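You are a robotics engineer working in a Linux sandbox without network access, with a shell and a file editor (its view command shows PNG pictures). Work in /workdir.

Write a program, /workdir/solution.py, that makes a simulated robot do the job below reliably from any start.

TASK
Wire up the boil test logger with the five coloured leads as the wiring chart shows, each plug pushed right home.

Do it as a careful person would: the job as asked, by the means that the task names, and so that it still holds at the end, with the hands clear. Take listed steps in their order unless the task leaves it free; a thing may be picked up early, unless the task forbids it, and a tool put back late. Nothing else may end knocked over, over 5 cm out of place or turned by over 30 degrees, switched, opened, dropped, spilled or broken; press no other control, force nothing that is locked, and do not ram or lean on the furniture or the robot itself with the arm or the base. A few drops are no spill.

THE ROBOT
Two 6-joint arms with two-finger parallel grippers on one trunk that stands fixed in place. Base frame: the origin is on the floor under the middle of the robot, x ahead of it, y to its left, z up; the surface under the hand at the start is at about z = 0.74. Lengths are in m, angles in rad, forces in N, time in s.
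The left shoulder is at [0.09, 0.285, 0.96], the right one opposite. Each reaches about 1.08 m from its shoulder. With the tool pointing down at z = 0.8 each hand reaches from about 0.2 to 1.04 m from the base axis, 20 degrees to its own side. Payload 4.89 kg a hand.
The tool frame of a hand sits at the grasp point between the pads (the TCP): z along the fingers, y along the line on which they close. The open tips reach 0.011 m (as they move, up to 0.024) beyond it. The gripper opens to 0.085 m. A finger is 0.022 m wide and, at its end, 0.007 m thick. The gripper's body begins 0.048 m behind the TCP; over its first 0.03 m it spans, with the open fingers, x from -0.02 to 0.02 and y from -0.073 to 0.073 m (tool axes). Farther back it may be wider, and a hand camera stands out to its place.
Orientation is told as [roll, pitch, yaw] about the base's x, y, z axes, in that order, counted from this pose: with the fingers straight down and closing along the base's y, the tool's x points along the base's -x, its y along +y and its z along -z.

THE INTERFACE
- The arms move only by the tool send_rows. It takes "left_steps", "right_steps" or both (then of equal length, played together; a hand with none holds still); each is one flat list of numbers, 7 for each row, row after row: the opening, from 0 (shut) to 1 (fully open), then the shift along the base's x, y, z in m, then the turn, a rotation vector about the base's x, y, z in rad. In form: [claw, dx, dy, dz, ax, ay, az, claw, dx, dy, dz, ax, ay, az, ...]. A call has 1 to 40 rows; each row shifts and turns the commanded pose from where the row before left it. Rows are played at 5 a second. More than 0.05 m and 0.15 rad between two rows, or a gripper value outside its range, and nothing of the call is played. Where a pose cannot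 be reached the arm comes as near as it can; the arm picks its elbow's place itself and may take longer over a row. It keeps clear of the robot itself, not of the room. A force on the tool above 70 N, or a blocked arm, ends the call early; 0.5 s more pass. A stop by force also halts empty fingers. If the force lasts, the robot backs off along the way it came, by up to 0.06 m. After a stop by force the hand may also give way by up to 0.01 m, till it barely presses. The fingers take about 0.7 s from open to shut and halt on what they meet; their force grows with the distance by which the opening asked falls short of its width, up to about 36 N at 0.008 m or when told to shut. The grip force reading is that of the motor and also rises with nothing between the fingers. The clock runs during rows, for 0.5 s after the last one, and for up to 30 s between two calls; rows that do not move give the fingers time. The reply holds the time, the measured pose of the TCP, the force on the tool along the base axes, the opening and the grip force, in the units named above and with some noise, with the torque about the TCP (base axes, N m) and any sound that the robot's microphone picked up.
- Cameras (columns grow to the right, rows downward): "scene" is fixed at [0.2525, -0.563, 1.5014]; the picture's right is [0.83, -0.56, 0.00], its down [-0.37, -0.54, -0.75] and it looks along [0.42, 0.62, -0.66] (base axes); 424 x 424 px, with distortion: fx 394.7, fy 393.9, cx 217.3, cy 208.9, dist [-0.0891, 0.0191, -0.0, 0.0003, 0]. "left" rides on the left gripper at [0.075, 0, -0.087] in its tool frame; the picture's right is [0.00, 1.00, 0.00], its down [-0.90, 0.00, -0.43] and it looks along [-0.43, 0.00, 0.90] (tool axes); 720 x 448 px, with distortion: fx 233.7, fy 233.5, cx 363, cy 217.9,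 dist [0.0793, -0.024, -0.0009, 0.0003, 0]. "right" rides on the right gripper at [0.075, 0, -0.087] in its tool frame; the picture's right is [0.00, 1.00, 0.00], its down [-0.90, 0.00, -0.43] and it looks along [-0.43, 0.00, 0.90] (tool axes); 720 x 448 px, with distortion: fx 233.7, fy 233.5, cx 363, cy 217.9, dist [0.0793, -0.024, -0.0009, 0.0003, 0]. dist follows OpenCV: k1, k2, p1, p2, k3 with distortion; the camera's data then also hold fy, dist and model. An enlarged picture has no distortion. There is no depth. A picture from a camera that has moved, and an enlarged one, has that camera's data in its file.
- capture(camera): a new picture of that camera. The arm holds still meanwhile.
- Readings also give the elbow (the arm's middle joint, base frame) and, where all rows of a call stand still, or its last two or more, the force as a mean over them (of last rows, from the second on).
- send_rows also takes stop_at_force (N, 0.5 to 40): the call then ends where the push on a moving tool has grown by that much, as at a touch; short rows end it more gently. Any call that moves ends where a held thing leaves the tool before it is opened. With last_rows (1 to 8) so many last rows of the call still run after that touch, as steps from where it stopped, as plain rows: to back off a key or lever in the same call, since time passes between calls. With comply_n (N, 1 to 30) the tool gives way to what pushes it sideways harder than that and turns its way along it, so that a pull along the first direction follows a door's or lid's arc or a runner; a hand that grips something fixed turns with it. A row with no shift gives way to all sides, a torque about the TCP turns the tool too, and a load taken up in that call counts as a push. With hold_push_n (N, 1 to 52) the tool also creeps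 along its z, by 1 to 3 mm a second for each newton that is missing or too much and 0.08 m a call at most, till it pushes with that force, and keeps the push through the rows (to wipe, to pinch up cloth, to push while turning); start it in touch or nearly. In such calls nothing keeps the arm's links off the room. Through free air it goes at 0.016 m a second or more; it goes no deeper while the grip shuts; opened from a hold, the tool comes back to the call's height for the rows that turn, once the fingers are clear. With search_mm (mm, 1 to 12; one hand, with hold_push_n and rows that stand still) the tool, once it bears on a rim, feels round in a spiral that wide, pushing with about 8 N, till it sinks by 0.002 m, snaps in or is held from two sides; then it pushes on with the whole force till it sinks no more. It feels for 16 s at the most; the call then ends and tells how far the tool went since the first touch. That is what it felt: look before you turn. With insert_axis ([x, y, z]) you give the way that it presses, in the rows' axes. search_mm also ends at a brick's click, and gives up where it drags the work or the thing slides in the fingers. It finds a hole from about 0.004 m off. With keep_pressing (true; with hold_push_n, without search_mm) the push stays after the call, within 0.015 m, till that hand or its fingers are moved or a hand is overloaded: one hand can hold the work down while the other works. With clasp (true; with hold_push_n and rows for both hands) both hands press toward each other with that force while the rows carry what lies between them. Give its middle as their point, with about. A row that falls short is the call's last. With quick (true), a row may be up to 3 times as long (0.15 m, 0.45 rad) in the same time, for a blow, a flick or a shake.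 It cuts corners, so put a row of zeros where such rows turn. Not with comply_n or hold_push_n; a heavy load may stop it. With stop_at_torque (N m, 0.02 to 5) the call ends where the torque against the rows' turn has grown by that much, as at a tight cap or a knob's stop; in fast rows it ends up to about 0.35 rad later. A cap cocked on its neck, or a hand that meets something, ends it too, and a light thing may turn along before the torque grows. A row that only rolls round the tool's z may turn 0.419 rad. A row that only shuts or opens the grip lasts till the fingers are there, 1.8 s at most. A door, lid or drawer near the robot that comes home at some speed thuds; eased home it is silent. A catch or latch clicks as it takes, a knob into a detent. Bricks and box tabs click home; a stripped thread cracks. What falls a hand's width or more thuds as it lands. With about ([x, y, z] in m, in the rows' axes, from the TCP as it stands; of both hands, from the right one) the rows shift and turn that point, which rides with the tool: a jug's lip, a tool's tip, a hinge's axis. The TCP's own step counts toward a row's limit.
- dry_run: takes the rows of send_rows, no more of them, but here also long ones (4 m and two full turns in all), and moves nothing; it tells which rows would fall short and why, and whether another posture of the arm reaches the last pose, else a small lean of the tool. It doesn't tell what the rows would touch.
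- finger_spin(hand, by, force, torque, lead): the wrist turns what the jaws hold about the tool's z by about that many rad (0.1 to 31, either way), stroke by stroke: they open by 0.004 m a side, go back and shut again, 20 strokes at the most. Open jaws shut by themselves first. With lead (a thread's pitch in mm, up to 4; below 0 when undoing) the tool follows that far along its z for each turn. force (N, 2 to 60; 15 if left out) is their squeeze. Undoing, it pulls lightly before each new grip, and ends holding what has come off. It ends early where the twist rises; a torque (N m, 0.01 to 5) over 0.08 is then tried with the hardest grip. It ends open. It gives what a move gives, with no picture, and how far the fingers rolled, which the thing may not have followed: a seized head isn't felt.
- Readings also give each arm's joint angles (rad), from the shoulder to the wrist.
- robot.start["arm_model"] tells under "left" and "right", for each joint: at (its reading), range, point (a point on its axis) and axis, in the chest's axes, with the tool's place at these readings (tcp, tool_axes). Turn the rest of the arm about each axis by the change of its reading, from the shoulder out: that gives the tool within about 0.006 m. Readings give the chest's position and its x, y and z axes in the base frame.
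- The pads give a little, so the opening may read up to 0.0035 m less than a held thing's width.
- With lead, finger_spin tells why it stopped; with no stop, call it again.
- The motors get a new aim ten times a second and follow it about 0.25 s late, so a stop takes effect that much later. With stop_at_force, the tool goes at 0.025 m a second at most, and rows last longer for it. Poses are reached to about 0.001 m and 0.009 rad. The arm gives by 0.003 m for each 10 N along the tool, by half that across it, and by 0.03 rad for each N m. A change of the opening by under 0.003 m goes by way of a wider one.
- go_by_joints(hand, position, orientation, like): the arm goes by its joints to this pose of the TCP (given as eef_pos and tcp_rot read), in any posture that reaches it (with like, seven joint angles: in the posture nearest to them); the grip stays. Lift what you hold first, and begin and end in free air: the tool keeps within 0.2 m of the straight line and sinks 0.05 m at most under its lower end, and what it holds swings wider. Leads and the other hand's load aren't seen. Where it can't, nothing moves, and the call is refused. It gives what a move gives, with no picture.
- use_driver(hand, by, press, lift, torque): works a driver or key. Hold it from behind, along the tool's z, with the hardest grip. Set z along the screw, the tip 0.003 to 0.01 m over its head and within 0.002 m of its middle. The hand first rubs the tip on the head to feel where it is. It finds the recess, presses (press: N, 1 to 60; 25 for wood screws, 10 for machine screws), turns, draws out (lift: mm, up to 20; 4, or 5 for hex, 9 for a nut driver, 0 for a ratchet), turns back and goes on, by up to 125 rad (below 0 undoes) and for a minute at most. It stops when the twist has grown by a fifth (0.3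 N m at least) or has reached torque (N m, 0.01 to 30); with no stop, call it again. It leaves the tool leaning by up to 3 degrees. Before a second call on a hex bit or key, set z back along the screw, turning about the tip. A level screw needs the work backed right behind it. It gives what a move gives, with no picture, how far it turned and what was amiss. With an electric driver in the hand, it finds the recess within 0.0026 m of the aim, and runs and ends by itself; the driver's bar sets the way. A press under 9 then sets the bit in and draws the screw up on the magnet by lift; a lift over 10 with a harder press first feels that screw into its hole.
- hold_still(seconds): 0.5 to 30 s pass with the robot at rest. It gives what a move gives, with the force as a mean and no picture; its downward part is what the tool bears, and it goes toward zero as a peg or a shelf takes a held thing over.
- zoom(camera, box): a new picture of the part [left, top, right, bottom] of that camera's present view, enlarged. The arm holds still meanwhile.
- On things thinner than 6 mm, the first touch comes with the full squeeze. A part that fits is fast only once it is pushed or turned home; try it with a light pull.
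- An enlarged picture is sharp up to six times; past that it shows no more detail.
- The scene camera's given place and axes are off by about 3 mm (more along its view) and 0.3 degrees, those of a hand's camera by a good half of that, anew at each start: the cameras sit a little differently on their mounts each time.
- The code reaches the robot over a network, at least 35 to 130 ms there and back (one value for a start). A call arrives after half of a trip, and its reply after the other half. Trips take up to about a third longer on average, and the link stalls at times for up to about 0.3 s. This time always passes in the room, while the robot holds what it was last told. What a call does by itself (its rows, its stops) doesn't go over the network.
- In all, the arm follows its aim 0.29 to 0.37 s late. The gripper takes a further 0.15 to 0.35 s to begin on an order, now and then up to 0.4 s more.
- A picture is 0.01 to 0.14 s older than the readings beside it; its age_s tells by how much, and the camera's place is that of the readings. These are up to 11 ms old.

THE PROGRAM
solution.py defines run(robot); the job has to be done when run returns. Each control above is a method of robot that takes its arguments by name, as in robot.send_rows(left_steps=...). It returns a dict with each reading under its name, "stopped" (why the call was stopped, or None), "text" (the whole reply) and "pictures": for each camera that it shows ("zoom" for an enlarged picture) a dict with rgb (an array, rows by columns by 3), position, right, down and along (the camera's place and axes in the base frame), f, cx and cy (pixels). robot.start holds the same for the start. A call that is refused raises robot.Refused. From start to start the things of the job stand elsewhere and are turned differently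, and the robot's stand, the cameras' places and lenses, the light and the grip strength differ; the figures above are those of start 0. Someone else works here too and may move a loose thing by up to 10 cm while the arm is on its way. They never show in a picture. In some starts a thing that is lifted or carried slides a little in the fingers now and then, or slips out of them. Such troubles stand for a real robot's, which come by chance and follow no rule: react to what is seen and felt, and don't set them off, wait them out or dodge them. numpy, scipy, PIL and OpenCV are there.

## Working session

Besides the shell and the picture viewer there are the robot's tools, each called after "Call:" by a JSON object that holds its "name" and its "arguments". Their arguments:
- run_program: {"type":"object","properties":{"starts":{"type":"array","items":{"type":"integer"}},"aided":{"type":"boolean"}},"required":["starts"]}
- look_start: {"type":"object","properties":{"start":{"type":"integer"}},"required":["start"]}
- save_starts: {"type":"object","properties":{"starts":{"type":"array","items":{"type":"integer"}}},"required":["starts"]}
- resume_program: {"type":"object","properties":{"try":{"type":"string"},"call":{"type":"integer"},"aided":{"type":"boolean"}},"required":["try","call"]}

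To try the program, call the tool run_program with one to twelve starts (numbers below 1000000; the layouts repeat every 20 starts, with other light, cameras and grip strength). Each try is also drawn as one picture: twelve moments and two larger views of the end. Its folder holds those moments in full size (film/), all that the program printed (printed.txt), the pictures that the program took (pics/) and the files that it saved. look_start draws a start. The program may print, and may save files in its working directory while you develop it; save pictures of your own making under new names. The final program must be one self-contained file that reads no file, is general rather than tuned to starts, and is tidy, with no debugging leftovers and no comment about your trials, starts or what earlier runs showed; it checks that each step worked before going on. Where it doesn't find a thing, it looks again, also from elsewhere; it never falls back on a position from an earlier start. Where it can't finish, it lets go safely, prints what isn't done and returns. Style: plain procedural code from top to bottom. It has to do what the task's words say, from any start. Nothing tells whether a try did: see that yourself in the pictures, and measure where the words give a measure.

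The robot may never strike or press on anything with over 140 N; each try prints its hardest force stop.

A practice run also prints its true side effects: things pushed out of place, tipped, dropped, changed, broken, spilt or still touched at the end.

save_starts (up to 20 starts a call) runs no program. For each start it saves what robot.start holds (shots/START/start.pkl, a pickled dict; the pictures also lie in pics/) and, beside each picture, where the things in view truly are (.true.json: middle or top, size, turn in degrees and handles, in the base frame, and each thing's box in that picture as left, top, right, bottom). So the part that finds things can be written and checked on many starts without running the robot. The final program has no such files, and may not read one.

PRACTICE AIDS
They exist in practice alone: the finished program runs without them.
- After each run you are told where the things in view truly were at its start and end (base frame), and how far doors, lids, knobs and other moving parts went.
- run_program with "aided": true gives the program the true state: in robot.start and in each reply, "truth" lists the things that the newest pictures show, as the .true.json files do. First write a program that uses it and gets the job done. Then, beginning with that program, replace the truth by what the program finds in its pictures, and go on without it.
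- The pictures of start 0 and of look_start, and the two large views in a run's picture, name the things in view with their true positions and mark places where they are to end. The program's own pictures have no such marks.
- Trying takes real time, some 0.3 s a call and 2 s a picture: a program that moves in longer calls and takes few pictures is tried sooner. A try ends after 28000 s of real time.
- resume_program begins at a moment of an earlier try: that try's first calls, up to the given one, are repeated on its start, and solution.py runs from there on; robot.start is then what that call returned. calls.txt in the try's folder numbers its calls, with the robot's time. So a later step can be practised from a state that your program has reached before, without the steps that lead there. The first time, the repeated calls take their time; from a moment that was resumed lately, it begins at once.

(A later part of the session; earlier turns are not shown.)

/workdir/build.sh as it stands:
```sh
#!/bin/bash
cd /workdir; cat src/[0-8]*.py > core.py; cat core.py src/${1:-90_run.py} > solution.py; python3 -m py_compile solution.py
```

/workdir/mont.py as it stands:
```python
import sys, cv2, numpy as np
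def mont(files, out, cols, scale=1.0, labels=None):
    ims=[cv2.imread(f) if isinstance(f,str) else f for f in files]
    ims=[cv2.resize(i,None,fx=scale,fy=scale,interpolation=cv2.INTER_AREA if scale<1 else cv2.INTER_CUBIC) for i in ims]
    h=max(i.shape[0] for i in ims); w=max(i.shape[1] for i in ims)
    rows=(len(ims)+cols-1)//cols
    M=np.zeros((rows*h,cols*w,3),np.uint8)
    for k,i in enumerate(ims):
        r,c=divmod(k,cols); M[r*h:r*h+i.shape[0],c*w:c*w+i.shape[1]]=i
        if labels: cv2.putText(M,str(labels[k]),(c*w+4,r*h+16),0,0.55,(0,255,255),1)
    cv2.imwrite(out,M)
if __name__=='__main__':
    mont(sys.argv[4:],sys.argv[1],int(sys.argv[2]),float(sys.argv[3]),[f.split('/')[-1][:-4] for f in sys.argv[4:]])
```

```bash
cd /workdir && cat src/70_insert.py src/80_plan.py src/90_run.py
```

```text
# ---------------------------------------------------------------- plugging in

def holds(state, hand, held):
    return abs(state["reading"][hand + "_gripper_width"] - PLUGS[held["colour"]]["size"][1]) < 0.003


def pin_tip(held):
    kind = PLUGS[held["colour"]]
    return held["at"] + (kind["size"][0] / 2 + kind["pin"]) * held["axes"][:, 0]


def draw_out(state, hand, held, aside):
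    """Backs the gripped plug out just above the bench, so that its pins are under no cable or plug when it rises."""
    plug, aim = in_world(state, hand, held), state["aim"][hand]
    shift = aside - 0.03 * plug["axes"][:, 0]
    shift -= max(0.0, in_panel(state, pin_tip(plug) + shift)[0] + 0.06) * turn(yaw=state["yaw"])[:, 0]
    shift *= has_room(state, aim["at"] + shift + aim["axes"] @ (FINGER_REACH * UP), aim["axes"], 0.03)
    rows = rows_to(state, hand, aim["at"] + 0.005 * UP, step=0.005)
    return play(state, hand, rows + rows_to(state, hand, aim["at"] + shift + 0.002 * UP, step=0.01), stop_at_force=SNAG)


def carry(state, hand, held, goal, limit):
    """Takes the held plug over the others and down until its tip is at the goal, level and facing the panel."""
    tip, axes = pin_tip(held), turn(yaw=state["yaw"]) @ held["axes"].T
    aim = state["aim"][hand]
    start, end = in_panel(state, aim["at"] + aim["axes"] @ tip), in_panel(state, goal)
    # Each leg: the tip's place in the panel frame, the tool's axes.
    legs = [([start[0], start[1], 0.03], aim["axes"]), ([min(end[0], -0.045), end[1], 0.03], axes),
            ([min(end[0], -0.015), end[1], 0.03], axes), ([min(end[0], -0.015), end[1], end[2]], axes), (end, axes)]
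    rows = [row for place, leg_axes in legs
            for row in rows_to(state, hand, on_panel(state, place) - leg_axes @ tip, leg_axes, step=0.012)]
    arrived = play(state, hand, rows, stop_at_force=limit)
    note("carry", arrived, state["reading"]["stopped"], state["reading"][hand + "_gripper_width"], force(state, hand))  #dbg
    return arrived and holds(state, hand, held)


def lay_down(state, hand, held, place):
    """Puts the held plug back on the bench near a place, well in front of the panel, and lets go."""
    if holds(state, hand, held):
        x, y, _ = in_panel(state, place)
        carry(state, hand, held, on_panel(state, [min(x + 0.02, -0.08), y, 0.02 - SOCKET_HEIGHT]), 2 * SNAG)
        above_bench = measured(state, hand)[0][2] - FINGER_REACH - state["bench"]
        feel(state, hand, state["aim"][hand]["at"] - above_bench * UP, 3, step=0.003)
    let_go(state, hand, PLUGS[held["colour"]]["size"][1] + 0.01)


def check_grip(state, hand, held, pic):
    """The held plug's pose, corrected if the picture shows that it has slid; None if it can't be made out."""
    before = in_world(state, hand, held["outline"])
    now = fit_plug(before, [pic], IN_FINGERS)
    change = now["axes"] @ before["axes"].T
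    pixels = np.linalg.norm(project(pic, now["at"]) - project(pic, before["at"]))
    slide = pixels * np.linalg.norm(now["at"] - pic["position"]) / pic["f"]
    tilt = Rotation.from_matrix(change).magnitude()
    note("in hand", mm((now["at"] - before["at"]) @ before["axes"]), "slide", mm(slide), "tilt", round(tilt, 3), round(now["agreement"], 2))  #dbg
    if now["agreement"] < 0.5 or slide > 0.007 or tilt > 0.25:
        return None
    if slide < 0.0007 and tilt < 0.04:
        return held
    plug = in_world(state, hand, held)
    plug.update(at=now["at"] + change @ (plug["at"] - before["at"]), axes=change @ plug["axes"])
    return dict(in_tool(state, hand, plug), outline=in_tool(state, hand, now))


def gap_to_panel(state, socket, hole, pic):
    """How far the front of the plug in a socket stands off its holes; None if the plug isn't seen there."""
    colour, axes = COLOUR_OF[socket], turn(yaw=state["yaw"])
    home = dict(colour=colour, at=hole - PLUGS[colour]["size"][0] / 2 * axes[:, 0], axes=axes)
    seen = fit_plug(home, [pic], [0.005, 0.001, 0.0001, 0.01, 0.01, 0.02])
    note("gap", socket, mm((home["at"] - seen["at"]) @ axes), round(seen["agreement"], 2))  #dbg
    return (home["at"] - seen["at"]) @ axes[:, 0] if seen["agreement"] > 0.45 else None


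def line_up(state, hand, held, socket):
    """Sets the pins straight in front of the holes. Gives the held plug and the socket as the camera sees them."""
    kind = PLUGS[held["colour"]]
    inward, sideways, _ = turn(yaw=state["yaw"]).T
    hole = on_panel(state, [0, SOCKETS[socket], 0])
    for _ in range(3):
        axes = turn(yaw=state["yaw"]) @ held["axes"].T
        move(state, hand, hole - STAND_OFF * inward - axes @ pin_tip(held), axes, step=0.005)
        trim(state, hand, pin_tip(held), hole - STAND_OFF * inward, within=0.001, tries=1)
        plug = in_world(state, hand, held)
        pic = look_at_held(state, hand, plug)
        checked = check_grip(state, hand, held, pic) if holds(state, hand, held) else None
        if checked is None:
            break
        if checked is held:
            if cable_over(plug, pic, kind["size"][0] / 2 + 0.002, kind["size"][0] / 2 + 0.009, WIRING):
                break
            holes = find_holes(state, pic, socket, kind["pin_width"] / 2 + 0.004, 0.006)
            seen = np.mean(holes, axis=0) if holes else hole
            note("holes", len(holes), mm(seen - hole))  #dbg
            goal = hole + ((seen - hole) @ sideways) * sideways - 0.003 * inward
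            feel(state, hand, state["aim"][hand]["at"] + goal - pin_tip(plug), 5, step=0.003)
            left = trim(state, hand, pin_tip(held), goal)
            note("trimmed", mm(left), Rotation.from_matrix(in_world(state, hand, held)["axes"]).as_rotvec().round(3))  #dbg
            return held, seen
        held = checked
    return None, None


def push_in(state, hand, held, socket, hole):
    """Feels the pins into the holes and pushes the plug home. True if it is seen flush with the panel."""
    inward = turn(yaw=state["yaw"])[:, 0]
    pin = PLUGS[held["colour"]]["pin"]

    def depth():
        return in_panel(state, pin_tip(in_world(state, hand, held)))[0]

    entered = feel(state, hand, state["aim"][hand]["at"] + (0.006 - depth()) * inward, 12, step=0.0015)
    note("enter", entered, mm(depth()), force(state, hand))  #dbg
    if depth() < 0.002:
        play(state, hand, still_rows(state, hand, 5), hold_push_n=14, search_mm=4, insert_axis=inward.tolist())
        note("search", mm(depth()), force(state, hand), state["reading"]["stopped"])  #dbg
        if depth() < 0.002:
            return False
    for push in (20, 28):
        feel(state, hand, state["aim"][hand]["at"] + (pin + 0.009 - depth()) * inward, push, step=0.0015)
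        note("push", push, mm(depth()), "of", pin, force(state, hand), bool(state["reading"]["stopped"]))  #dbg
        gap = gap_to_panel(state, socket, hole, look_at_held(state, hand, in_world(state, hand, held)))
        if gap is not None and gap < HOME_GAP:
            return True
    return False


def plug_in(state, hand, held, socket, aside):
    """Carries the gripped plug to its socket and pushes it home; failing that, lays it down again."""
    inward = turn(yaw=state["yaw"])[:, 0]
    taken_from = in_world(state, hand, held)["at"] + aside
    if draw_out(state, hand, held, aside) and carry(state, hand, held, on_panel(state, [-STAND_OFF, SOCKETS[socket], 0]), SNAG):
        lined_up, hole = line_up(state, hand, held, socket)
        if lined_up is not None:
            held = lined_up
            if push_in(state, hand, held, socket, hole):
                let_go(state, hand, PLUGS[held["colour"]]["size"][1] + 0.012)
                return True
        if holds(state, hand, held):
            feel(state, hand, state["aim"][hand]["at"] - 0.03 * inward, 30, step=0.003)
    note("LAY DOWN", state["reading"]["stopped"], state["reading"][hand + "_gripper_width"])  #dbg
    lay_down(state, hand, held, taken_from)
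    return False


# ---------------------------------------------------------------- the order of the work

def open_sockets(state, colour):
    return [socket for socket in WIRING[colour] if socket not in state["filled"]]


def survey_bench(state, hand):
    """Finds the loose plugs that this hand deals with, looking farther afield while any is missing."""
    colours = [colour for colour in WIRING if HAND_OF[colour] == hand and open_sockets(state, colour)]
    stations = [(-0.21, 0.26), (-0.21, 0.07), (-0.21, 0.42), (-0.21, -0.1), (-0.38, 0.3), (-0.38, 0.05), (-0.16, 0.34), (-0.16, 0.16)]
    spotted = []
    state["loose"].update({colour: [] for colour in WIRING if HAND_OF[colour] == hand})
    for number, (x, y) in enumerate(stations if colours else []):
        y *= SIDE[hand]
        spotted += spot_plugs(state, look_down(state, hand, (x, y, 0.3), -0.08, (x + 0.05, y), 0.23), colours)
        for colour in colours:
            plugs = []
            for plug in sorted(spotted, key=lambda plug: -plug["score"]):
                if plug["colour"] == colour and all(np.linalg.norm(plug["at"] - other["at"]) > 0.016 for other in plugs):
                    plugs.append(plug)
            state["loose"][colour] = plugs[:len(open_sockets(state, colour))]
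        sure = [sum(plug["score"] > 0.7 for plug in state["loose"][colour]) == len(open_sockets(state, colour)) for colour in colours]
        if number >= 1 and all(sure):
            break
    note("survey", hand, [(p["colour"][:3], *np.round(in_panel(state, p["at"])[:2] * 1e3).astype(int).tolist(), round(np.degrees(heading(p))), round(p["score"], 2)) for c in colours for p in state["loose"][c]])  #dbg


def possible_moves(state):
    """Each loose plug with its socket: the left plug of a lead goes to its left socket."""
    moves = []
    for colour in WIRING:
        plugs = sorted(state["loose"][colour], key=lambda plug: in_panel(state, plug["at"])[1])
        sockets = sorted(open_sockets(state, colour), key=SOCKETS.get)
        if len(plugs) < len(sockets):
            sockets.sort(key=lambda socket: sum(abs(in_panel(state, plug["at"])[1] - SOCKETS[socket]) for plug in plugs))
        moves += zip(plugs, sockets)
    return moves


def harm(state, plug, socket, other):
    """How badly plugging this in is likely to bury another loose plug, or to twist the lead."""
    colour = plug["colour"]
    here, there = in_panel(state, plug["at"])[:2], in_panel(state, other["at"])[:2]
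    ends = [np.array([-0.06, SOCKETS[name]]) for name in WIRING[colour] if name == socket or name in state["filled"]]
    ends += [in_panel(state, mate["at"] - 0.05 * mate["axes"][:, 0])[:2] for mate in state["loose"][colour] if mate is not plug]
    # The lead will lie in a V from its two ends.
    slack = np.sqrt(max(LEAD_LENGTH ** 2 - np.sum((ends[0] - ends[-1]) ** 2), 0))
    bight = (ends[0] + ends[-1]) / 2 - [slack / 2, 0]
    lay = np.concatenate([np.linspace(end, bight, 40) for end in (ends[:1] if other["colour"] == colour else ends)])
    covers = np.exp(-(np.linalg.norm(lay - there, axis=1).min() / 0.035) ** 2)
    buries = np.exp(-((there[1] - SOCKETS[socket]) / 0.04) ** 2 - (there[0] / 0.1) ** 2)
    passes = min(here[1], SOCKETS[socket]) - 0.01 < there[1] < max(here[1], SOCKETS[socket]) + 0.01
    return covers + 2 * buries + passes * (2.0 if other["colour"] == colour else 0.2)


def next_move(state):
    moves = [(plug, socket) for plug, socket in possible_moves(state) if state["setbacks"][socket] < MOST_SETBACKS]
    everything = [plug for plugs in state["loose"].values() for plug in plugs]

    def cost(move):
        plug, socket = move
        return (sum(harm(state, plug, socket, other) for other in everything if other is not plug)
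                + abs(in_panel(state, plug["at"])[1] - SOCKETS[socket]) + 0.7 * state["setbacks"][socket]
                + 0.1 * (HAND_OF[plug["colour"]] != state["working"]))

    note("costs", [(s, round(float(cost((p, s))), 2)) for p, s in moves])  #dbg
    return min(moves, key=cost, default=None)


def try_move(state, plug, socket):
    """One attempt to get a plug into its socket, or to free it for the next attempt."""
    hand = HAND_OF[plug["colour"]]
    x, y, _ = in_panel(state, plug["at"])
    pic = look_down(state, hand, (min(x, -0.1), y, 0.25), 0.1, (x - 0.015, y), 0.14)
    near = [other for other in spot_plugs(state, pic, [plug["colour"]]) if np.linalg.norm(other["at"] - plug["at"]) < 0.025]
    if not near:
        note("not there")  #dbg
        return False
    plug = fit_plug(near[0], [pic], LYING)
    note("MOVE", socket, mm(in_panel(state, plug["at"])), round(np.degrees(heading(plug))), round(plug["agreement"], 2))  #dbg
    shown = surroundings(state, pic, plug)
    grasp = plan_grasp(state, plug, shown)
    if grasp is None or (grasp["entry"] is not None and state["setbacks"][socket] % 3 == 2):
        if drag_by_cable(state, hand, plug, shown) or grasp is None:
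            note("dragged or blocked")  #dbg
            return False
    held = grip_plug(state, hand, plug, grasp)
    return held is not None and plug_in(state, hand, held, socket, away_from_cables(grasp))


def reseat(state, socket, gap):
    """Grips a plug that stands off its socket and pushes it home again."""
    colour, axes = COLOUR_OF[socket], turn(yaw=state["yaw"])
    hand, (length, width, height) = HAND_OF[colour], PLUGS[colour]["size"]
    plug = dict(colour=colour, at=on_panel(state, [-gap - length / 2, SOCKETS[socket], 0]), axes=axes)
    grasp = dict(point=plug["at"] - 0.002 * axes[:, 0], yaw=state["yaw"], lean=0.25, opening=width + 0.012, entry=None,
                 height=plug["at"][2] - height / 2)
    held = grip_plug(state, hand, plug, grasp)
    if held is not None:
        push_in(state, hand, held, socket, on_panel(state, [0, SOCKETS[socket], 0]))
    let_go(state, hand, grasp["opening"])


def inspect(state, hand):
    """Looks at this hand's plugs in their sockets and pushes in any that stand off. True if all were home."""
    gaps = {}
    for socket in SOCKETS:
        if socket in state["filled"] and HAND_OF[COLOUR_OF[socket]] == hand:
            pic = look_down(state, hand, (-0.1, SOCKETS[socket], 0.25), 0.1, (0.0, SOCKETS[socket]), 0.05)
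            gaps[socket] = gap_to_panel(state, socket, on_panel(state, [0, SOCKETS[socket], 0]), pic)
    # What most of them show is the camera's own error.
    flush = min(np.percentile([gap for gap in gaps.values() if gap is not None] or [0], 30), 0.0007)
    amiss = {socket: gap for socket, gap in gaps.items() if gap is None or gap > flush + 0.0008}
    for socket, gap in amiss.items():
        note("AMISS", socket, gap)  #dbg
        if gap is None:
            state["filled"].remove(socket)
        else:
            reseat(state, socket, gap)
    return not amiss


def wire_up(state):
    for hand in HANDS:
        survey_bench(state, hand)
    while (step := next_move(state)) is not None:
        plug, socket = step
        if try_move(state, plug, socket):
            state["filled"].add(socket)
        else:
            state["setbacks"][socket] += 1
        survey_bench(state, HAND_OF[plug["colour"]])


def run(robot):
    state = new_state(robot)
    LOG["state"] = state  #dbg
    if not survey_panel(state):
        print("Nothing is wired: the sockets were not found.")
        return
    for _ in range(4):
        wire_up(state)
        if all([inspect(state, hand) for hand in HANDS]):
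            break
    park(state, state["working"])
    print("open:", [socket for socket in SOCKETS if socket not in state["filled"]], {k: v for k, v in state["setbacks"].items() if v})
```

```bash
cd /workdir && ./build.sh && wc solution.py && cat lg.py pv.py && ls runs | tail -20
```

```text
 1142  7363 59829 solution.py
import sys,re
# usage: lg.py run t0 t1 [skip-regex]
run=sys.argv[1]; t0=float(sys.argv[2]); t1=float(sys.argv[3]); skip=sys.argv[4] if len(sys.argv)>4 else 'costs'
for l in open(f'runs/{run}/log.txt'):
    l=re.sub(r'stopped in row (\d+) \(\w+ hand\): the force on the tool changed by as much as was asked; the commanded pose now lies on the row.s line, as far along as the tool got',r'FSTOP\1',l.rstrip())
    if re.match(r"\s*\d+ p",l) and t0<=float(l.split()[0])<=t1 and not re.search(skip,l): print(l.strip()[:230])
import sys,glob,cv2
from mont import mont
# usage: pv.py cols scale run:p,p,p run:p,...
ims=[];labs=[]
for a in sys.argv[3:]:
    run,ps=a.split(':'); z=sorted(glob.glob(f'runs/{run}/pics/*zoom.png'),key=lambda f:int(f.split('/')[-1].split('_')[0]))
    for p in ps.split(','): ims.append(cv2.imread(z[int(p)])); labs.append(run[-3:]+' p'+p)
mont(ims,'v/a.png',int(sys.argv[1]),float(sys.argv[2]),labs)
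008_start24
008_start25
008_start26
008_start27
008_start28
008_start29
009_start30
009_start31
009_start32
009_start33
009_start34
009_start35
009_start36
009_start37
009_start38
009_start39
010_start100
010_start103
010_start104
010_start107
```

Call:
{"name": "run_program", "arguments": {"starts": [121,122,123,124,125,127,129,131,133,137,138,120]}}

```text
start 121: the program ran to its end; ended at 642 s after 364 calls; force stops 0; side effects: none; picture: runs/011_start121/film.png
truly, at the start (base frame, m): green lead middle [0.639, 0.432, 0.743]; green plug middle [0.762, 0.441, 0.746], turned -100.0 degrees; green plug middle [0.752, 0.382, 0.746], turned -100.0 degrees; blue lead middle [0.55, 0.105, 0.743]; blue plug middle [0.665, 0.149, 0.746], turned -83.0 degrees; blue plug middle [0.672, 0.089, 0.746], turned -83.0 degrees; yellow lead middle [0.635, 0.053, 0.747]; yellow plug middle [0.749, 0.089, 0.746], turned -84.0 degrees; yellow plug middle [0.756, 0.03, 0.746], turned -84.0 degrees; grey lead middle [0.619, -0.035, 0.742]; grey plug middle [0.738, -0.011, 0.745], turned -93.0 degrees; grey plug middle [0.735, -0.071, 0.745], turned -93.0 degrees; red lead middle [0.599, -0.205, 0.743]; red plug middle [0.717, -0.177, 0.746], turned -91.0 degrees; red plug middle [0.716, -0.237, 0.746], turned -91.0 degrees
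truly, at the end (base frame, m): green lead middle [0.716, 0.217, 0.758]; green plug middle [0.828, 0.295, 0.78], turned -90.0 degrees; green plug middle [0.828, 0.135, 0.78], turned -90.0 degrees; blue lead middle [0.723, 0.302, 0.76]; blue plug middle [0.828, 0.405, 0.78], turned -90.0 degrees; blue plug middle [0.828, 0.19, 0.78], turned -90.0 degrees; yellow lead middle [0.731, 0.218, 0.767]; yellow plug middle [0.828, 0.35, 0.78], turned -90.0 degrees; yellow plug middle [0.828, 0.081, 0.78], turned -90.0 degrees; grey lead middle [0.717, -0.06, 0.76]; grey plug middle [0.826, 0.026, 0.78], turned -90.0 degrees; grey plug middle [0.827, -0.144, 0.78], turned -90.0 degrees; red lead middle [0.726, -0.148, 0.761]; red plug middle [0.827, -0.03, 0.78], turned -90.0 degrees; red plug middle [0.827, -0.265, 0.78], turned -90.0 degrees
open: [] {}

start 122: the program ran to its end; ended at 1291 s after 727 calls; force stops 0; side effects: none; picture: runs/011_start122/film.png
truly, at the start (base frame, m): green lead middle [0.618, 0.374, 0.743]; green plug middle [0.736, 0.336, 0.746], turned -122.0 degrees; green plug middle [0.704, 0.285, 0.746], turned -122.0 degrees; blue lead middle [0.625, 0.097, 0.743]; blue plug middle [0.706, 0.19, 0.746], turned -55.0 degrees; blue plug middle [0.74, 0.141, 0.746], turned -55.0 degrees; yellow lead middle [0.619, -0.026, 0.744]; yellow plug middle [0.73, 0.024, 0.746], turned -79.0 degrees; yellow plug middle [0.741, -0.035, 0.746], turned -79.0 degrees; grey lead middle [0.562, -0.111, 0.744]; grey plug middle [0.661, -0.037, 0.745], turned -64.0 degrees; grey plug middle [0.68, -0.095, 0.745], turned -64.0 degrees; red lead middle [0.503, -0.193, 0.743]; red plug middle [0.612, -0.204, 0.746], turned -118.0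 degrees; red plug middle [0.613, -0.263, 0.746], turned -109.0 degrees
truly, at the end (base frame, m): green lead middle [0.666, 0.166, 0.758]; green plug middle [0.778, 0.245, 0.78], turned -90.0 degrees; green plug middle [0.778, 0.085, 0.78], turned -90.0 degrees; blue lead middle [0.672, 0.244, 0.76]; blue plug middle [0.778, 0.355, 0.78], turned -90.0 degrees; blue plug middle [0.778, 0.14, 0.78], turned -90.0 degrees; yellow lead middle [0.68, 0.163, 0.765]; yellow plug middle [0.778, 0.3, 0.78], turned -90.0 degrees; yellow plug middle [0.778, 0.03, 0.78], turned -91.0 degrees; grey lead middle [0.676, -0.107, 0.757]; grey plug middle [0.776, -0.025, 0.78], turned -90.0 degrees; grey plug middle [0.769, -0.188, 0.75], turned -118.0 degrees; red lead middle [0.644, -0.239, 0.751]; red plug middle [0.728, -0.137, 0.746], turned -79.0 degrees; red plug middle [0.777, -0.315, 0.78], turned -90.0 degrees
open: ['DC', 'DATA'] {'SCALE': 3, 'DC': 8, 'DATA': 8}

start 123: the program ran to its end; ended at 652 s after 398 calls; force stops 0; side effects: none; picture: runs/011_start123/film.png
truly, at the start (base frame, m): green lead middle [0.525, 0.362, 0.743]; green plug middle [0.649, 0.37, 0.746], turned -100.0 degrees; green plug middle [0.638, 0.311, 0.746], turned -100.0 degrees; blue lead middle [0.501, 0.18, 0.743]; blue plug middle [0.602, 0.25, 0.746], turned -69.0 degrees; blue plug middle [0.623, 0.194, 0.746], turned -69.0 degrees; yellow lead middle [0.562, 0.057, 0.743]; yellow plug middle [0.674, 0.109, 0.746], turned -79.0 degrees; yellow plug middle [0.685, 0.05, 0.746], turned -79.0 degrees; grey lead middle [0.577, -0.09, 0.742]; grey plug middle [0.677, -0.103, 0.745], turned -88.0 degrees; grey plug middle [0.679, -0.163, 0.745],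 turned -88.0 degrees; red lead middle [0.467, -0.174, 0.743]; red plug middle [0.574, -0.118, 0.746], turned -76.0 degrees; red plug middle [0.588, -0.176, 0.746], turned -76.0 degrees
truly, at the end (base frame, m): green lead middle [0.616, 0.215, 0.758]; green plug middle [0.728, 0.295, 0.78], turned -90.0 degrees; green plug middle [0.728, 0.135, 0.78], turned -90.0 degrees; blue lead middle [0.622, 0.297, 0.76]; blue plug middle [0.728, 0.19, 0.78], turned -90.0 degrees; yellow lead middle [0.631, 0.215, 0.765]; yellow plug middle [0.728, 0.35, 0.78], turned -90.0 degrees; yellow plug middle [0.728, 0.08, 0.78], turned -90.0 degrees; grey lead middle [0.625, -0.057, 0.76]; grey plug middle [0.726, 0.025, 0.781], turned -90.0 degrees; grey plug middle [0.727, -0.145, 0.78], turned -90.0 degrees; red lead middle [0.636, -0.122, 0.763]; red plug middle [0.727, -0.03, 0.78], turned -90.0 degrees; red plug middle [0.727, -0.265, 0.78], turned -90.0 degrees
open: [] {}

start 124: the program ran to its end; ended at 664 s after 378 calls; force stops 0; side effects: none; picture: runs/011_start124/film.png
truly, at the start (base frame, m): green lead middle [0.621, 0.367, 0.743]; green plug middle [0.736, 0.414, 0.746], turned -82.0 degrees; green plug middle [0.744, 0.354, 0.746], turned -82.0 degrees; blue lead middle [0.601, 0.167, 0.744]; blue plug middle [0.685, 0.256, 0.746], turned -59.0 degrees; blue plug middle [0.719, 0.206, 0.746], turned -59.0 degrees; yellow lead middle [0.59, 0.129, 0.743]; yellow plug middle [0.713, 0.137, 0.747], turned -96.0 degrees; yellow plug middle [0.702, 0.079, 0.746], turned -99.0 degrees; grey lead middle [0.59, -0.134, 0.742]; grey plug middle [0.685, -0.059, 0.745], turned -66.0 degrees; grey plug middle [0.709, -0.114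, 0.745], turned -66.0 degrees; red lead middle [0.606, -0.269, 0.743]; red plug middle [0.717, -0.221, 0.746], turned -81.0 degrees; red plug middle [0.727, -0.28, 0.746], turned -81.0 degrees
truly, at the end (base frame, m): green lead middle [0.665, 0.165, 0.76]; green plug middle [0.778, 0.245, 0.78], turned -90.0 degrees; green plug middle [0.778, 0.085, 0.78], turned -90.0 degrees; blue lead middle [0.674, 0.24, 0.759]; blue plug middle [0.778, 0.355, 0.78], turned -90.0 degrees; blue plug middle [0.778, 0.14, 0.78], turned -90.0 degrees; yellow lead middle [0.684, 0.162, 0.76]; yellow plug middle [0.778, 0.3, 0.78], turned -90.0 degrees; yellow plug middle [0.778, 0.03, 0.78], turned -90.0 degrees; grey lead middle [0.667, -0.109, 0.759]; grey plug middle [0.776, -0.025, 0.78], turned -90.0 degrees; grey plug middle [0.777, -0.195, 0.78], turned -90.0 degrees; red lead middle [0.676, -0.198, 0.761]; red plug middle [0.777, -0.08, 0.78], turned -90.0 degrees; red plug middle [0.777, -0.315, 0.78], turned -90.0 degrees
open: [] {}

start 125: the program ran to its end; ended at 626 s after 346 calls; force stops 0; side effects: none; picture: runs/011_start125/film.png
truly, at the start (base frame, m): green lead middle [0.577, 0.338, 0.743]; green plug middle [0.7, 0.344, 0.746], turned -101.0 degrees; green plug middle [0.688, 0.285, 0.746], turned -101.0 degrees; blue lead middle [0.552, 0.142, 0.744]; blue plug middle [0.657, 0.217, 0.746], turned -68.0 degrees; blue plug middle [0.669, 0.158, 0.746], turned -68.0 degrees; yellow lead middle [0.562, 0.061, 0.743]; yellow plug middle [0.684, 0.067, 0.746], turned -100.0 degrees; yellow plug middle [0.674, 0.007, 0.746], turned -103.0 degrees; grey lead middle [0.563, -0.095, 0.742]; grey plug middle [0.683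, -0.083, 0.745], turned -99.0 degrees; grey plug middle [0.674, -0.143, 0.745], turned -99.0 degrees; red lead middle [0.548, -0.229, 0.743]; red plug middle [0.669, -0.225, 0.746], turned -102.0 degrees; red plug middle [0.656, -0.284, 0.746], turned -102.0 degrees
truly, at the end (base frame, m): green lead middle [0.665, 0.165, 0.759]; green plug middle [0.778, 0.245, 0.78], turned -90.0 degrees; green plug middle [0.778, 0.085, 0.78], turned -90.0 degrees; blue lead middle [0.672, 0.246, 0.76]; blue plug middle [0.778, 0.355, 0.78], turned -90.0 degrees; blue plug middle [0.778, 0.14, 0.78], turned -90.0 degrees; yellow lead middle [0.682, 0.164, 0.764]; yellow plug middle [0.778, 0.3, 0.78], turned -90.0 degrees; yellow plug middle [0.778, 0.03, 0.78], turned -90.0 degrees; grey lead middle [0.667, -0.108, 0.76]; grey plug middle [0.776, -0.025, 0.78], turned -90.0 degrees; grey plug middle [0.776, -0.195, 0.78], turned -90.0 degrees; red lead middle [0.676, -0.198, 0.761]; red plug middle [0.777, -0.08, 0.78], turned -90.0 degrees; red plug middle [0.777, -0.315, 0.78], turned -90.0 degrees
open: [] {}

start 127: the program ran to its end; ended at 663 s after 377 calls; force stops 0; side effects: none; picture: runs/011_start127/film.png
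truly, at the start (base frame, m): green lead middle [0.709, 0.399, 0.743]; green plug middle [0.831, 0.378, 0.746], turned -114.0 degrees; green plug middle [0.807, 0.323, 0.746], turned -114.0 degrees; blue lead middle [0.682, 0.225, 0.743]; blue plug middle [0.805, 0.234, 0.746], turned -100.0 degrees; blue plug middle [0.795, 0.175, 0.746], turned -100.0 degrees; yellow lead middle [0.714, 0.109, 0.743]; yellow plug middle [0.837, 0.125, 0.746], turned -96.0 degrees; yellow plug middle [0.83, 0.065, 0.746], turned -96.0 degrees; grey lead middle [0.67, 0.014, 0.742]; grey plug middle [0.792, 0.016, 0.745], turned -103.0 degrees; grey plug middle [0.778, -0.042, 0.745], turned -103.0 degrees; red lead middle [0.705, -0.172, 0.743]; red plug middle [0.812, -0.117, 0.746], turned -77.0 degrees; red plug middle [0.826, -0.175, 0.746], turned -77.0 degrees
truly, at the end (base frame, m): green lead middle [0.775, 0.238, 0.76]; green plug middle [0.878, 0.295, 0.78], turned -90.0 degrees; green plug middle [0.877, 0.136, 0.78], turned -93.0 degrees; blue lead middle [0.773, 0.292, 0.761]; blue plug middle [0.878, 0.405, 0.78], turned -90.0 degrees; blue plug middle [0.878, 0.19, 0.78], turned -90.0 degrees; yellow lead middle [0.782, 0.215, 0.765]; yellow plug middle [0.878, 0.35, 0.78], turned -90.0 degrees; yellow plug middle [0.878, 0.08, 0.78], turned -90.0 degrees; grey lead middle [0.767, -0.059, 0.762]; grey plug middle [0.876, 0.025, 0.781], turned -90.0 degrees; grey plug middle [0.877, -0.145, 0.78], turned -90.0 degrees; red lead middle [0.776, -0.148, 0.76]; red plug middle [0.877, -0.03, 0.78], turned -90.0 degrees; red plug middle [0.877, -0.265, 0.78], turned -90.0 degrees
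open: [] {}

start 129: the program ran to its end; ended at 781 s after 466 calls; force stops 0; side effects: none; picture: runs/011_start129/film.png
truly, at the start (base frame, m): green lead middle [0.564, 0.418, 0.743]; green plug middle [0.684, 0.39, 0.746], turned -117.0 degrees; green plug middle [0.657, 0.337, 0.746], turned -117.0 degrees; blue lead middle [0.455, 0.129, 0.744]; blue plug middle [0.566, 0.185, 0.746], turned -76.0 degrees; blue plug middle [0.578, 0.127, 0.746], turned -79.0 degrees; yellow lead middle [0.562, 0.075, 0.743]; yellow plug middle [0.685, 0.09, 0.746], turned -97.0 degrees; yellow plug middle [0.678, 0.03, 0.746], turned -97.0 degrees; grey lead middle [0.535, -0.161, 0.743]; grey plug middle [0.629, -0.083, 0.745], turned -68.0 degrees; grey plug middle [0.654, -0.138, 0.745], turned -66.0 degrees; red lead middle [0.462, -0.193, 0.744]; red plug middle [0.579, -0.149, 0.746], turned -82.0 degrees; red plug middle [0.578, -0.203, 0.747], turned -88.0 degrees
truly, at the end (base frame, m): green lead middle [0.615, 0.167, 0.76]; green plug middle [0.728, 0.245, 0.78], turned -90.0 degrees; green plug middle [0.728, 0.085, 0.78], turned -90.0 degrees; blue lead middle [0.622, 0.245, 0.759]; blue plug middle [0.728, 0.14, 0.78], turned -90.0 degrees; yellow lead middle [0.632, 0.165, 0.762]; yellow plug middle [0.728, 0.3, 0.78], turned -90.0 degrees; yellow plug middle [0.728, 0.03, 0.78], turned -90.0 degrees; grey lead middle [0.619, -0.118, 0.759]; grey plug middle [0.726, -0.025, 0.78], turned -90.0 degrees; grey plug middle [0.726, -0.195, 0.78], turned -90.0 degrees; red lead middle [0.641, -0.179, 0.768]; red plug middle [0.727, -0.08, 0.78], turned -90.0 degrees; red plug middle [0.727, -0.315, 0.78], turned -91.0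 degrees
open: [] {'DC': 1, 'DATA': 4}

start 131: the program ran to its end; ended at 629 s after 375 calls; force stops 0; side effects: none; picture: runs/011_start131/film.png
truly, at the start (base frame, m): green lead middle [0.495, 0.232, 0.743]; green plug middle [0.58, 0.321, 0.746], turned -58.0 degrees; green plug middle [0.612, 0.27, 0.746], turned -58.0 degrees; blue lead middle [0.577, 0.253, 0.747]; blue plug middle [0.7, 0.247, 0.746], turned -112.0 degrees; blue plug middle [0.678, 0.191, 0.746], turned -112.0 degrees; yellow lead middle [0.55, 0.081, 0.743]; yellow plug middle [0.665, 0.125, 0.746], turned -83.0 degrees; yellow plug middle [0.672, 0.065, 0.746], turned -83.0 degrees; grey lead middle [0.611, -0.025, 0.742]; grey plug middle [0.728, -0.055, 0.745], turned -119.0 degrees; grey plug middle [0.699, -0.108, 0.745], turned -119.0 degrees; red lead middle [0.579, -0.25, 0.743]; red plug middle [0.682, -0.185, 0.746], turned -72.0 degrees; red plug middle [0.7, -0.243, 0.746], turned -72.0 degrees
truly, at the end (base frame, m): green lead middle [0.665, 0.164, 0.76]; green plug middle [0.778, 0.245, 0.78], turned -90.0 degrees; green plug middle [0.778, 0.085, 0.78], turned -90.0 degrees; blue lead middle [0.673, 0.242, 0.761]; blue plug middle [0.778, 0.355, 0.78], turned -90.0 degrees; blue plug middle [0.778, 0.14, 0.78], turned -90.0 degrees; yellow lead middle [0.682, 0.164, 0.762]; yellow plug middle [0.778, 0.3, 0.78], turned -90.0 degrees; yellow plug middle [0.778, 0.03, 0.78], turned -90.0 degrees; grey lead middle [0.667, -0.108, 0.76]; grey plug middle [0.777, -0.025, 0.78], turned -90.0 degrees; grey plug middle [0.776, -0.194, 0.781], turned -90.0 degrees; red lead middle [0.676, -0.198, 0.761]; red plug middle [0.777, -0.08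, 0.78], turned -90.0 degrees; red plug middle [0.777, -0.315, 0.78], turned -90.0 degrees
open: [] {}

start 133: the program ran to its end; ended at 774 s after 458 calls; force stops 0; side effects: none; picture: runs/011_start133/film.png
truly, at the start (base frame, m): green lead middle [0.575, 0.303, 0.743]; green plug middle [0.676, 0.374, 0.746], turned -69.0 degrees; green plug middle [0.697, 0.318, 0.746], turned -69.0 degrees; blue lead middle [0.54, 0.166, 0.743]; blue plug middle [0.625, 0.256, 0.746], turned -57.0 degrees; blue plug middle [0.657, 0.205, 0.747], turned -57.0 degrees; yellow lead middle [0.608, 0.137, 0.743]; yellow plug middle [0.73, 0.156, 0.746], turned -95.0 degrees; yellow plug middle [0.725, 0.096, 0.746], turned -96.0 degrees; grey lead middle [0.583, 0.019, 0.742]; grey plug middle [0.703, 0.007, 0.745], turned -110.0 degrees; grey plug middle [0.683, -0.049, 0.745], turned -110.0 degrees; red lead middle [0.589, -0.286, 0.743]; red plug middle [0.673, -0.199, 0.746], turned -58.0 degrees; red plug middle [0.705, -0.25, 0.746], turned -58.0 degrees; spool of solder middle [0.89, 0.55, 0.754], turned -138.0 degrees
truly, at the end (base frame, m): green lead middle [0.666, 0.22, 0.761]; green plug middle [0.778, 0.295, 0.78], turned -90.0 degrees; green plug middle [0.778, 0.135, 0.78], turned -90.0 degrees; blue lead middle [0.674, 0.29, 0.756]; blue plug middle [0.778, 0.405, 0.78], turned -90.0 degrees; blue plug middle [0.778, 0.19, 0.78], turned -90.0 degrees; yellow lead middle [0.683, 0.214, 0.761]; yellow plug middle [0.778, 0.35, 0.78], turned -90.0 degrees; yellow plug middle [0.778, 0.08, 0.78], turned -90.0 degrees; grey lead middle [0.667, -0.058, 0.76]; grey plug middle [0.776, 0.025, 0.78], turned -90.0 degrees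; grey plug middle [0.777, -0.144, 0.78], turned -90.0 degrees; red lead middle [0.676, -0.148, 0.762]; red plug middle [0.777, -0.03, 0.78], turned -90.0 degrees; red plug middle [0.776, -0.265, 0.781], turned -90.0 degrees
open: [] {'FLAME': 3, 'AIR': 1}

start 137: the program ran to its end; ended at 638 s after 371 calls; force stops 0; side effects: none; picture: runs/011_start137/film.png
truly, at the start (base frame, m): green lead middle [0.526, 0.331, 0.743]; green plug middle [0.649, 0.332, 0.746], turned -103.0 degrees; green plug middle [0.635, 0.274, 0.746], turned -103.0 degrees; blue lead middle [0.5, 0.107, 0.743]; blue plug middle [0.608, 0.166, 0.746], turned -76.0 degrees; blue plug middle [0.623, 0.108, 0.746], turned -76.0 degrees; yellow lead middle [0.657, 0.11, 0.744]; yellow plug middle [0.747, 0.174, 0.746], turned -121.0 degrees; yellow plug middle [0.717, 0.123, 0.746], turned -121.0 degrees; grey lead middle [0.558, -0.041, 0.742]; grey plug middle [0.678, -0.056, 0.745], turned -112.0 degrees; grey plug middle [0.656, -0.112, 0.745], turned -112.0 degrees; red lead middle [0.468, -0.08, 0.743]; red plug middle [0.585, -0.11, 0.746], turned -119.0 degrees; red plug middle [0.557, -0.162, 0.746], turned -119.0 degrees
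truly, at the end (base frame, m): green lead middle [0.665, 0.164, 0.76]; green plug middle [0.778, 0.245, 0.78], turned -90.0 degrees; green plug middle [0.778, 0.085, 0.78], turned -90.0 degrees; blue lead middle [0.672, 0.246, 0.76]; blue plug middle [0.778, 0.355, 0.78], turned -90.0 degrees; blue plug middle [0.778, 0.14, 0.78], turned -90.0 degrees; yellow lead middle [0.693, 0.155, 0.763]; yellow plug middle [0.778, 0.3, 0.78], turned -90.0 degrees; yellow plug middle [0.778, 0.03, 0.78], turned -90.0 degrees; grey lead middle [0.667, -0.11, 0.761]; grey plug middle [0.776, -0.025, 0.78], turned -90.0 degrees; grey plug middle [0.776, -0.195, 0.78], turned -90.0 degrees; red lead middle [0.676, -0.198, 0.76]; red plug middle [0.777, -0.08, 0.78], turned -90.0 degrees; red plug middle [0.777, -0.315, 0.78], turned -90.0 degrees
open: [] {}

start 138: the program ran to its end; ended at 739 s after 421 calls; force stops 0; side effects: none; picture: runs/011_start138/film.png
truly, at the start (base frame, m): green lead middle [0.724, 0.35, 0.743]; green plug middle [0.84, 0.391, 0.746], turned -85.0 degrees; green plug middle [0.846, 0.331, 0.746], turned -85.0 degrees; blue lead middle [0.708, 0.184, 0.743]; blue plug middle [0.813, 0.25, 0.746], turned -72.0 degrees; blue plug middle [0.831, 0.193, 0.746], turned -72.0 degrees; yellow lead middle [0.659, 0.019, 0.743]; yellow plug middle [0.776, 0.059, 0.746], turned -85.0 degrees; yellow plug middle [0.781, -0.001, 0.746], turned -85.0 degrees; grey lead middle [0.749, -0.117, 0.742]; grey plug middle [0.869, -0.132, 0.745], turned -112.0 degrees; grey plug middle [0.847, -0.188, 0.745], turned -112.0 degrees; red lead middle [0.739, -0.346, 0.743]; red plug middle [0.824, -0.259, 0.746], turned -59.0 degrees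; red plug middle [0.855, -0.31, 0.746], turned -59.0 degrees
truly, at the end (base frame, m): green lead middle [0.765, 0.163, 0.76]; green plug middle [0.878, 0.245, 0.78], turned -90.0 degrees; green plug middle [0.878, 0.085, 0.78], turned -90.0 degrees; blue lead middle [0.775, 0.239, 0.757]; blue plug middle [0.878, 0.355, 0.78], turned -90.0 degrees; blue plug middle [0.878, 0.14, 0.78], turned -90.0 degrees; yellow lead middle [0.782, 0.165, 0.764]; yellow plug middle [0.878, 0.3, 0.78], turned -90.0 degrees; yellow plug middle [0.878, 0.03, 0.78], turned -90.0 degrees; grey lead middle [0.767, -0.115, 0.761]; grey plug middle [0.877, -0.025, 0.78], turned -90.0 degrees; grey plug middle [0.876, -0.195, 0.78], turned -90.0 degrees; red lead middle [0.795, -0.159, 0.77]; red plug middle [0.877, -0.079, 0.78], turned -92.0 degrees; red plug middle [0.876, -0.314, 0.78], turned -93.0 degrees
open: [] {'AIR': 1, 'SCALE': 1}

start 120: the program ran to its end; ended at 654 s after 388 calls; force stops 0; side effects: none; picture: runs/011_start120/film.png
truly, at the start (base frame, m): green lead middle [0.463, 0.368, 0.743]; green plug middle [0.586, 0.357, 0.746], turned -109.0 degrees; green plug middle [0.566, 0.301, 0.746], turned -109.0 degrees; blue lead middle [0.532, 0.269, 0.743]; blue plug middle [0.657, 0.249, 0.746], turned -120.0 degrees; blue plug middle [0.627, 0.197, 0.746], turned -120.0 degrees; yellow lead middle [0.567, 0.018, 0.744]; yellow plug middle [0.66, 0.1, 0.746], turned -64.0 degrees; yellow plug middle [0.686, 0.046, 0.746], turned -63.0 degrees; grey lead middle [0.489, -0.065, 0.743]; grey plug middle [0.604, -0.03, 0.745], turned -88.0 degrees; grey plug middle [0.608, -0.085, 0.745], turned -86.0 degrees; red lead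 middle [0.537, -0.165, 0.743]; red plug middle [0.654, -0.137, 0.746], turned -91.0 degrees; red plug middle [0.653, -0.197, 0.746], turned -91.0 degrees
truly, at the end (base frame, m): green lead middle [0.629, 0.253, 0.763]; green plug middle [0.728, 0.295, 0.78], turned -90.0 degrees; green plug middle [0.728, 0.135, 0.78], turned -90.0 degrees; blue lead middle [0.623, 0.288, 0.759]; blue plug middle [0.728, 0.405, 0.78], turned -90.0 degrees; blue plug middle [0.728, 0.19, 0.78], turned -90.0 degrees; yellow lead middle [0.638, 0.198, 0.766]; yellow plug middle [0.728, 0.35, 0.78], turned -90.0 degrees; yellow plug middle [0.728, 0.08, 0.78], turned -90.0 degrees; grey lead middle [0.645, -0.011, 0.762]; grey plug middle [0.726, 0.025, 0.78], turned -90.0 degrees; grey plug middle [0.727, -0.145, 0.78], turned -90.0 degrees; red lead middle [0.627, -0.148, 0.758]; red plug middle [0.727, -0.03, 0.78], turned -90.0 degrees; red plug middle [0.727, -0.265, 0.78], turned -90.0 degrees
open: [] {'SCALE': 1}
```

```bash
cd /workdir && for r in runs/011_*; do echo "== $r"; grep -E "TEXT|off |AMISS|LAY DOWN|search|blocked|not there|drag" $r/log.txt | cut -c1-200 | head -12; done | head -120
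```

```text
== runs/011_start120
  125 p11 off [-1.5, -0.2, 6.2] [-0.002  0.     0.003] [0.617 0.203 0.812]
  438 p51 off [-5.2, -2.2, 2.6] [ 0.004 -0.008  0.001] [ 0.672 -0.029  0.896]
  440 p52 not there
  442 p52 off [4.0, -0.1, -4.4] [-0.004  0.002  0.001] [ 0.612 -0.179  0.959]
  566 p69 off [2.3, 1.0, 6.1] [ 0.007 -0.001  0.002] [ 0.675 -0.073  0.896]
== runs/011_start121
== runs/011_start122
  474 p53 not there
  557 p64 blocked above [-0.8, -0.2, -8.8]
  587 p68 blocked above [0.4, -0.2, -7.1]
  632 p74 LAY DOWN None 0.0172
  656 p77 drag 29.0 0.0 [-0.1, -9.0, 0.0] [-55.3, -19.6, 0.0] 0.01
  687 p77 dragged or blocked
  732 p84 LAY DOWN None 0.017
  756 p87 drag 29.0 0.0 [-0.1, -12.0, 0.0] [-55.1, -19.9, 0.0] 0.0
  778 p87 drag stopped stopped in row 6 (right hand): the force on the tool changed by as much as was asked; the commanded pose now lies on the row's line, as far along as the tool got
  783 p87 dragged or blocked
  846 p97 drag 29.0 0.0 [0.6, -6.0, 0.0] [-53.0, -20.8, -0.0] -0.11
  868 p97 dragged or blocked
== runs/011_start123
   45 p-1 off [-0.2, -6.2, 1.1] [ 0.    -0.002  0.002] [0.612 0.341 0.96 ]
  121 p10 off [-0.2, 8.7, 0.5] [ 0.005 -0.001 -0.   ] [0.687 0.195 0.897]
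  464 p53 off [-1.0, 0.9, 0.1] [-0.014 -0.006 -0.013] [0.593 0.247 0.901]
== runs/011_start124
  444 p48 off [5.4, -1.9, -3.3] [ 0.004  0.003 -0.003] [0.661 0.29  0.96 ]
  449 p49 off [-3.4, 3.0, 4.1] [-0.004 -0.002  0.006] [0.661 0.1   0.96 ]
== runs/011_start125
== runs/011_start127
  239 p24 off [-17.8, -21.5, 13.0] [ 0.003 -0.006  0.001] [0.856 0.016 0.896]
  240 p24 off [-17.4, -20.2, 11.7] [ 0.004 -0.007  0.001] [0.856 0.016 0.896]
  279 p28 search 9.5 [-2.5 -0.4  0.9] stopped in row 5 (right hand): it sank and bears again, or is held from two sides; the commanded pose is now the measured one
  649 p75 off [-18.6, -26.9, 7.9] [-0.007 -0.011  0.002] [0.856 0.026 0.896]
  650 p75 off [-17.7, -25.3, 7.6] [ 0.002 -0.013  0.001] [0.856 0.026 0.896]
  651 p76 off [-7.7, 10.2, 2.5] [ 0.002 -0.011  0.001] [ 0.857 -0.029  0.896]
  654 p77 off [-5.8, 3.5, 2.1] [ 0.001 -0.011  0.001] [ 0.857 -0.144  0.896]
== runs/011_start129
  290 p32 dragged or blocked
  301 p35 dragged or blocked
  312 p38 drag 41.0 0.15 [0.0, 0.0, 0.0] [-51.5, -19.4, 0.0] -0.72
  342 p38 dragged or blocked
  350 p41 drag 86.8 0.15 [-0.0, 0.0, 0.0] [-49.0, -25.0, 0.0] -0.95
  381 p41 dragged or blocked
  669 p78 drag 29.0 0.15 [0.0, 0.0, 0.0] [-51.4, -19.5, 0.0] -0.72
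  699 p78 dragged or blocked
== runs/011_start131
== runs/011_start133
  105 p7 search 10.5 [-2.8  0.1  0.8] stopped in row 5 (right hand): it sank and bears again, or is held from two sides; the commanded pose is now the measured one
  531 p62 drag 30.0 0.0 [5.4, -9.4, 0.0] [-56.3, -18.0, 0.0] 0.07
  562 p62 dragged or blocked
  627 p72 drag 30.0 0.0 [0.0, 6.0, 0.0] [-54.9, 18.2, 0.0] 0.01
  643 p72 blocked above [-0.2, -0.3, -6.2]
  647 p72 dragged or blocked
  655 p75 drag 30.0 0.0 [-0.9, 5.9, 0.0] [-57.6, 13.6, 0.0] -0.16
  686 p75 dragged or blocked
== runs/011_start137
== runs/011_start138
  295 p32 drag 29.0 0.15 [0.0, 0.0, 0.0] [-54.0, 10.4, 0.0] 0.38
  325 p32 dragged or blocked
  393 p41 off [-4.4, 5.7, 1.7] [-0.    -0.011 -0.002] [ 0.845 -0.003  0.897]
  394 p41 off [-4.6, 5.9, 1.9] [-0.    -0.01  -0.002] [ 0.845 -0.003  0.897]
  562 p62 drag 30.0 0.0 [-0.0, 0.0, 0.0] [-50.0, -23.0, 0.0] -0.86
  591 p62 dragged or blocked
```

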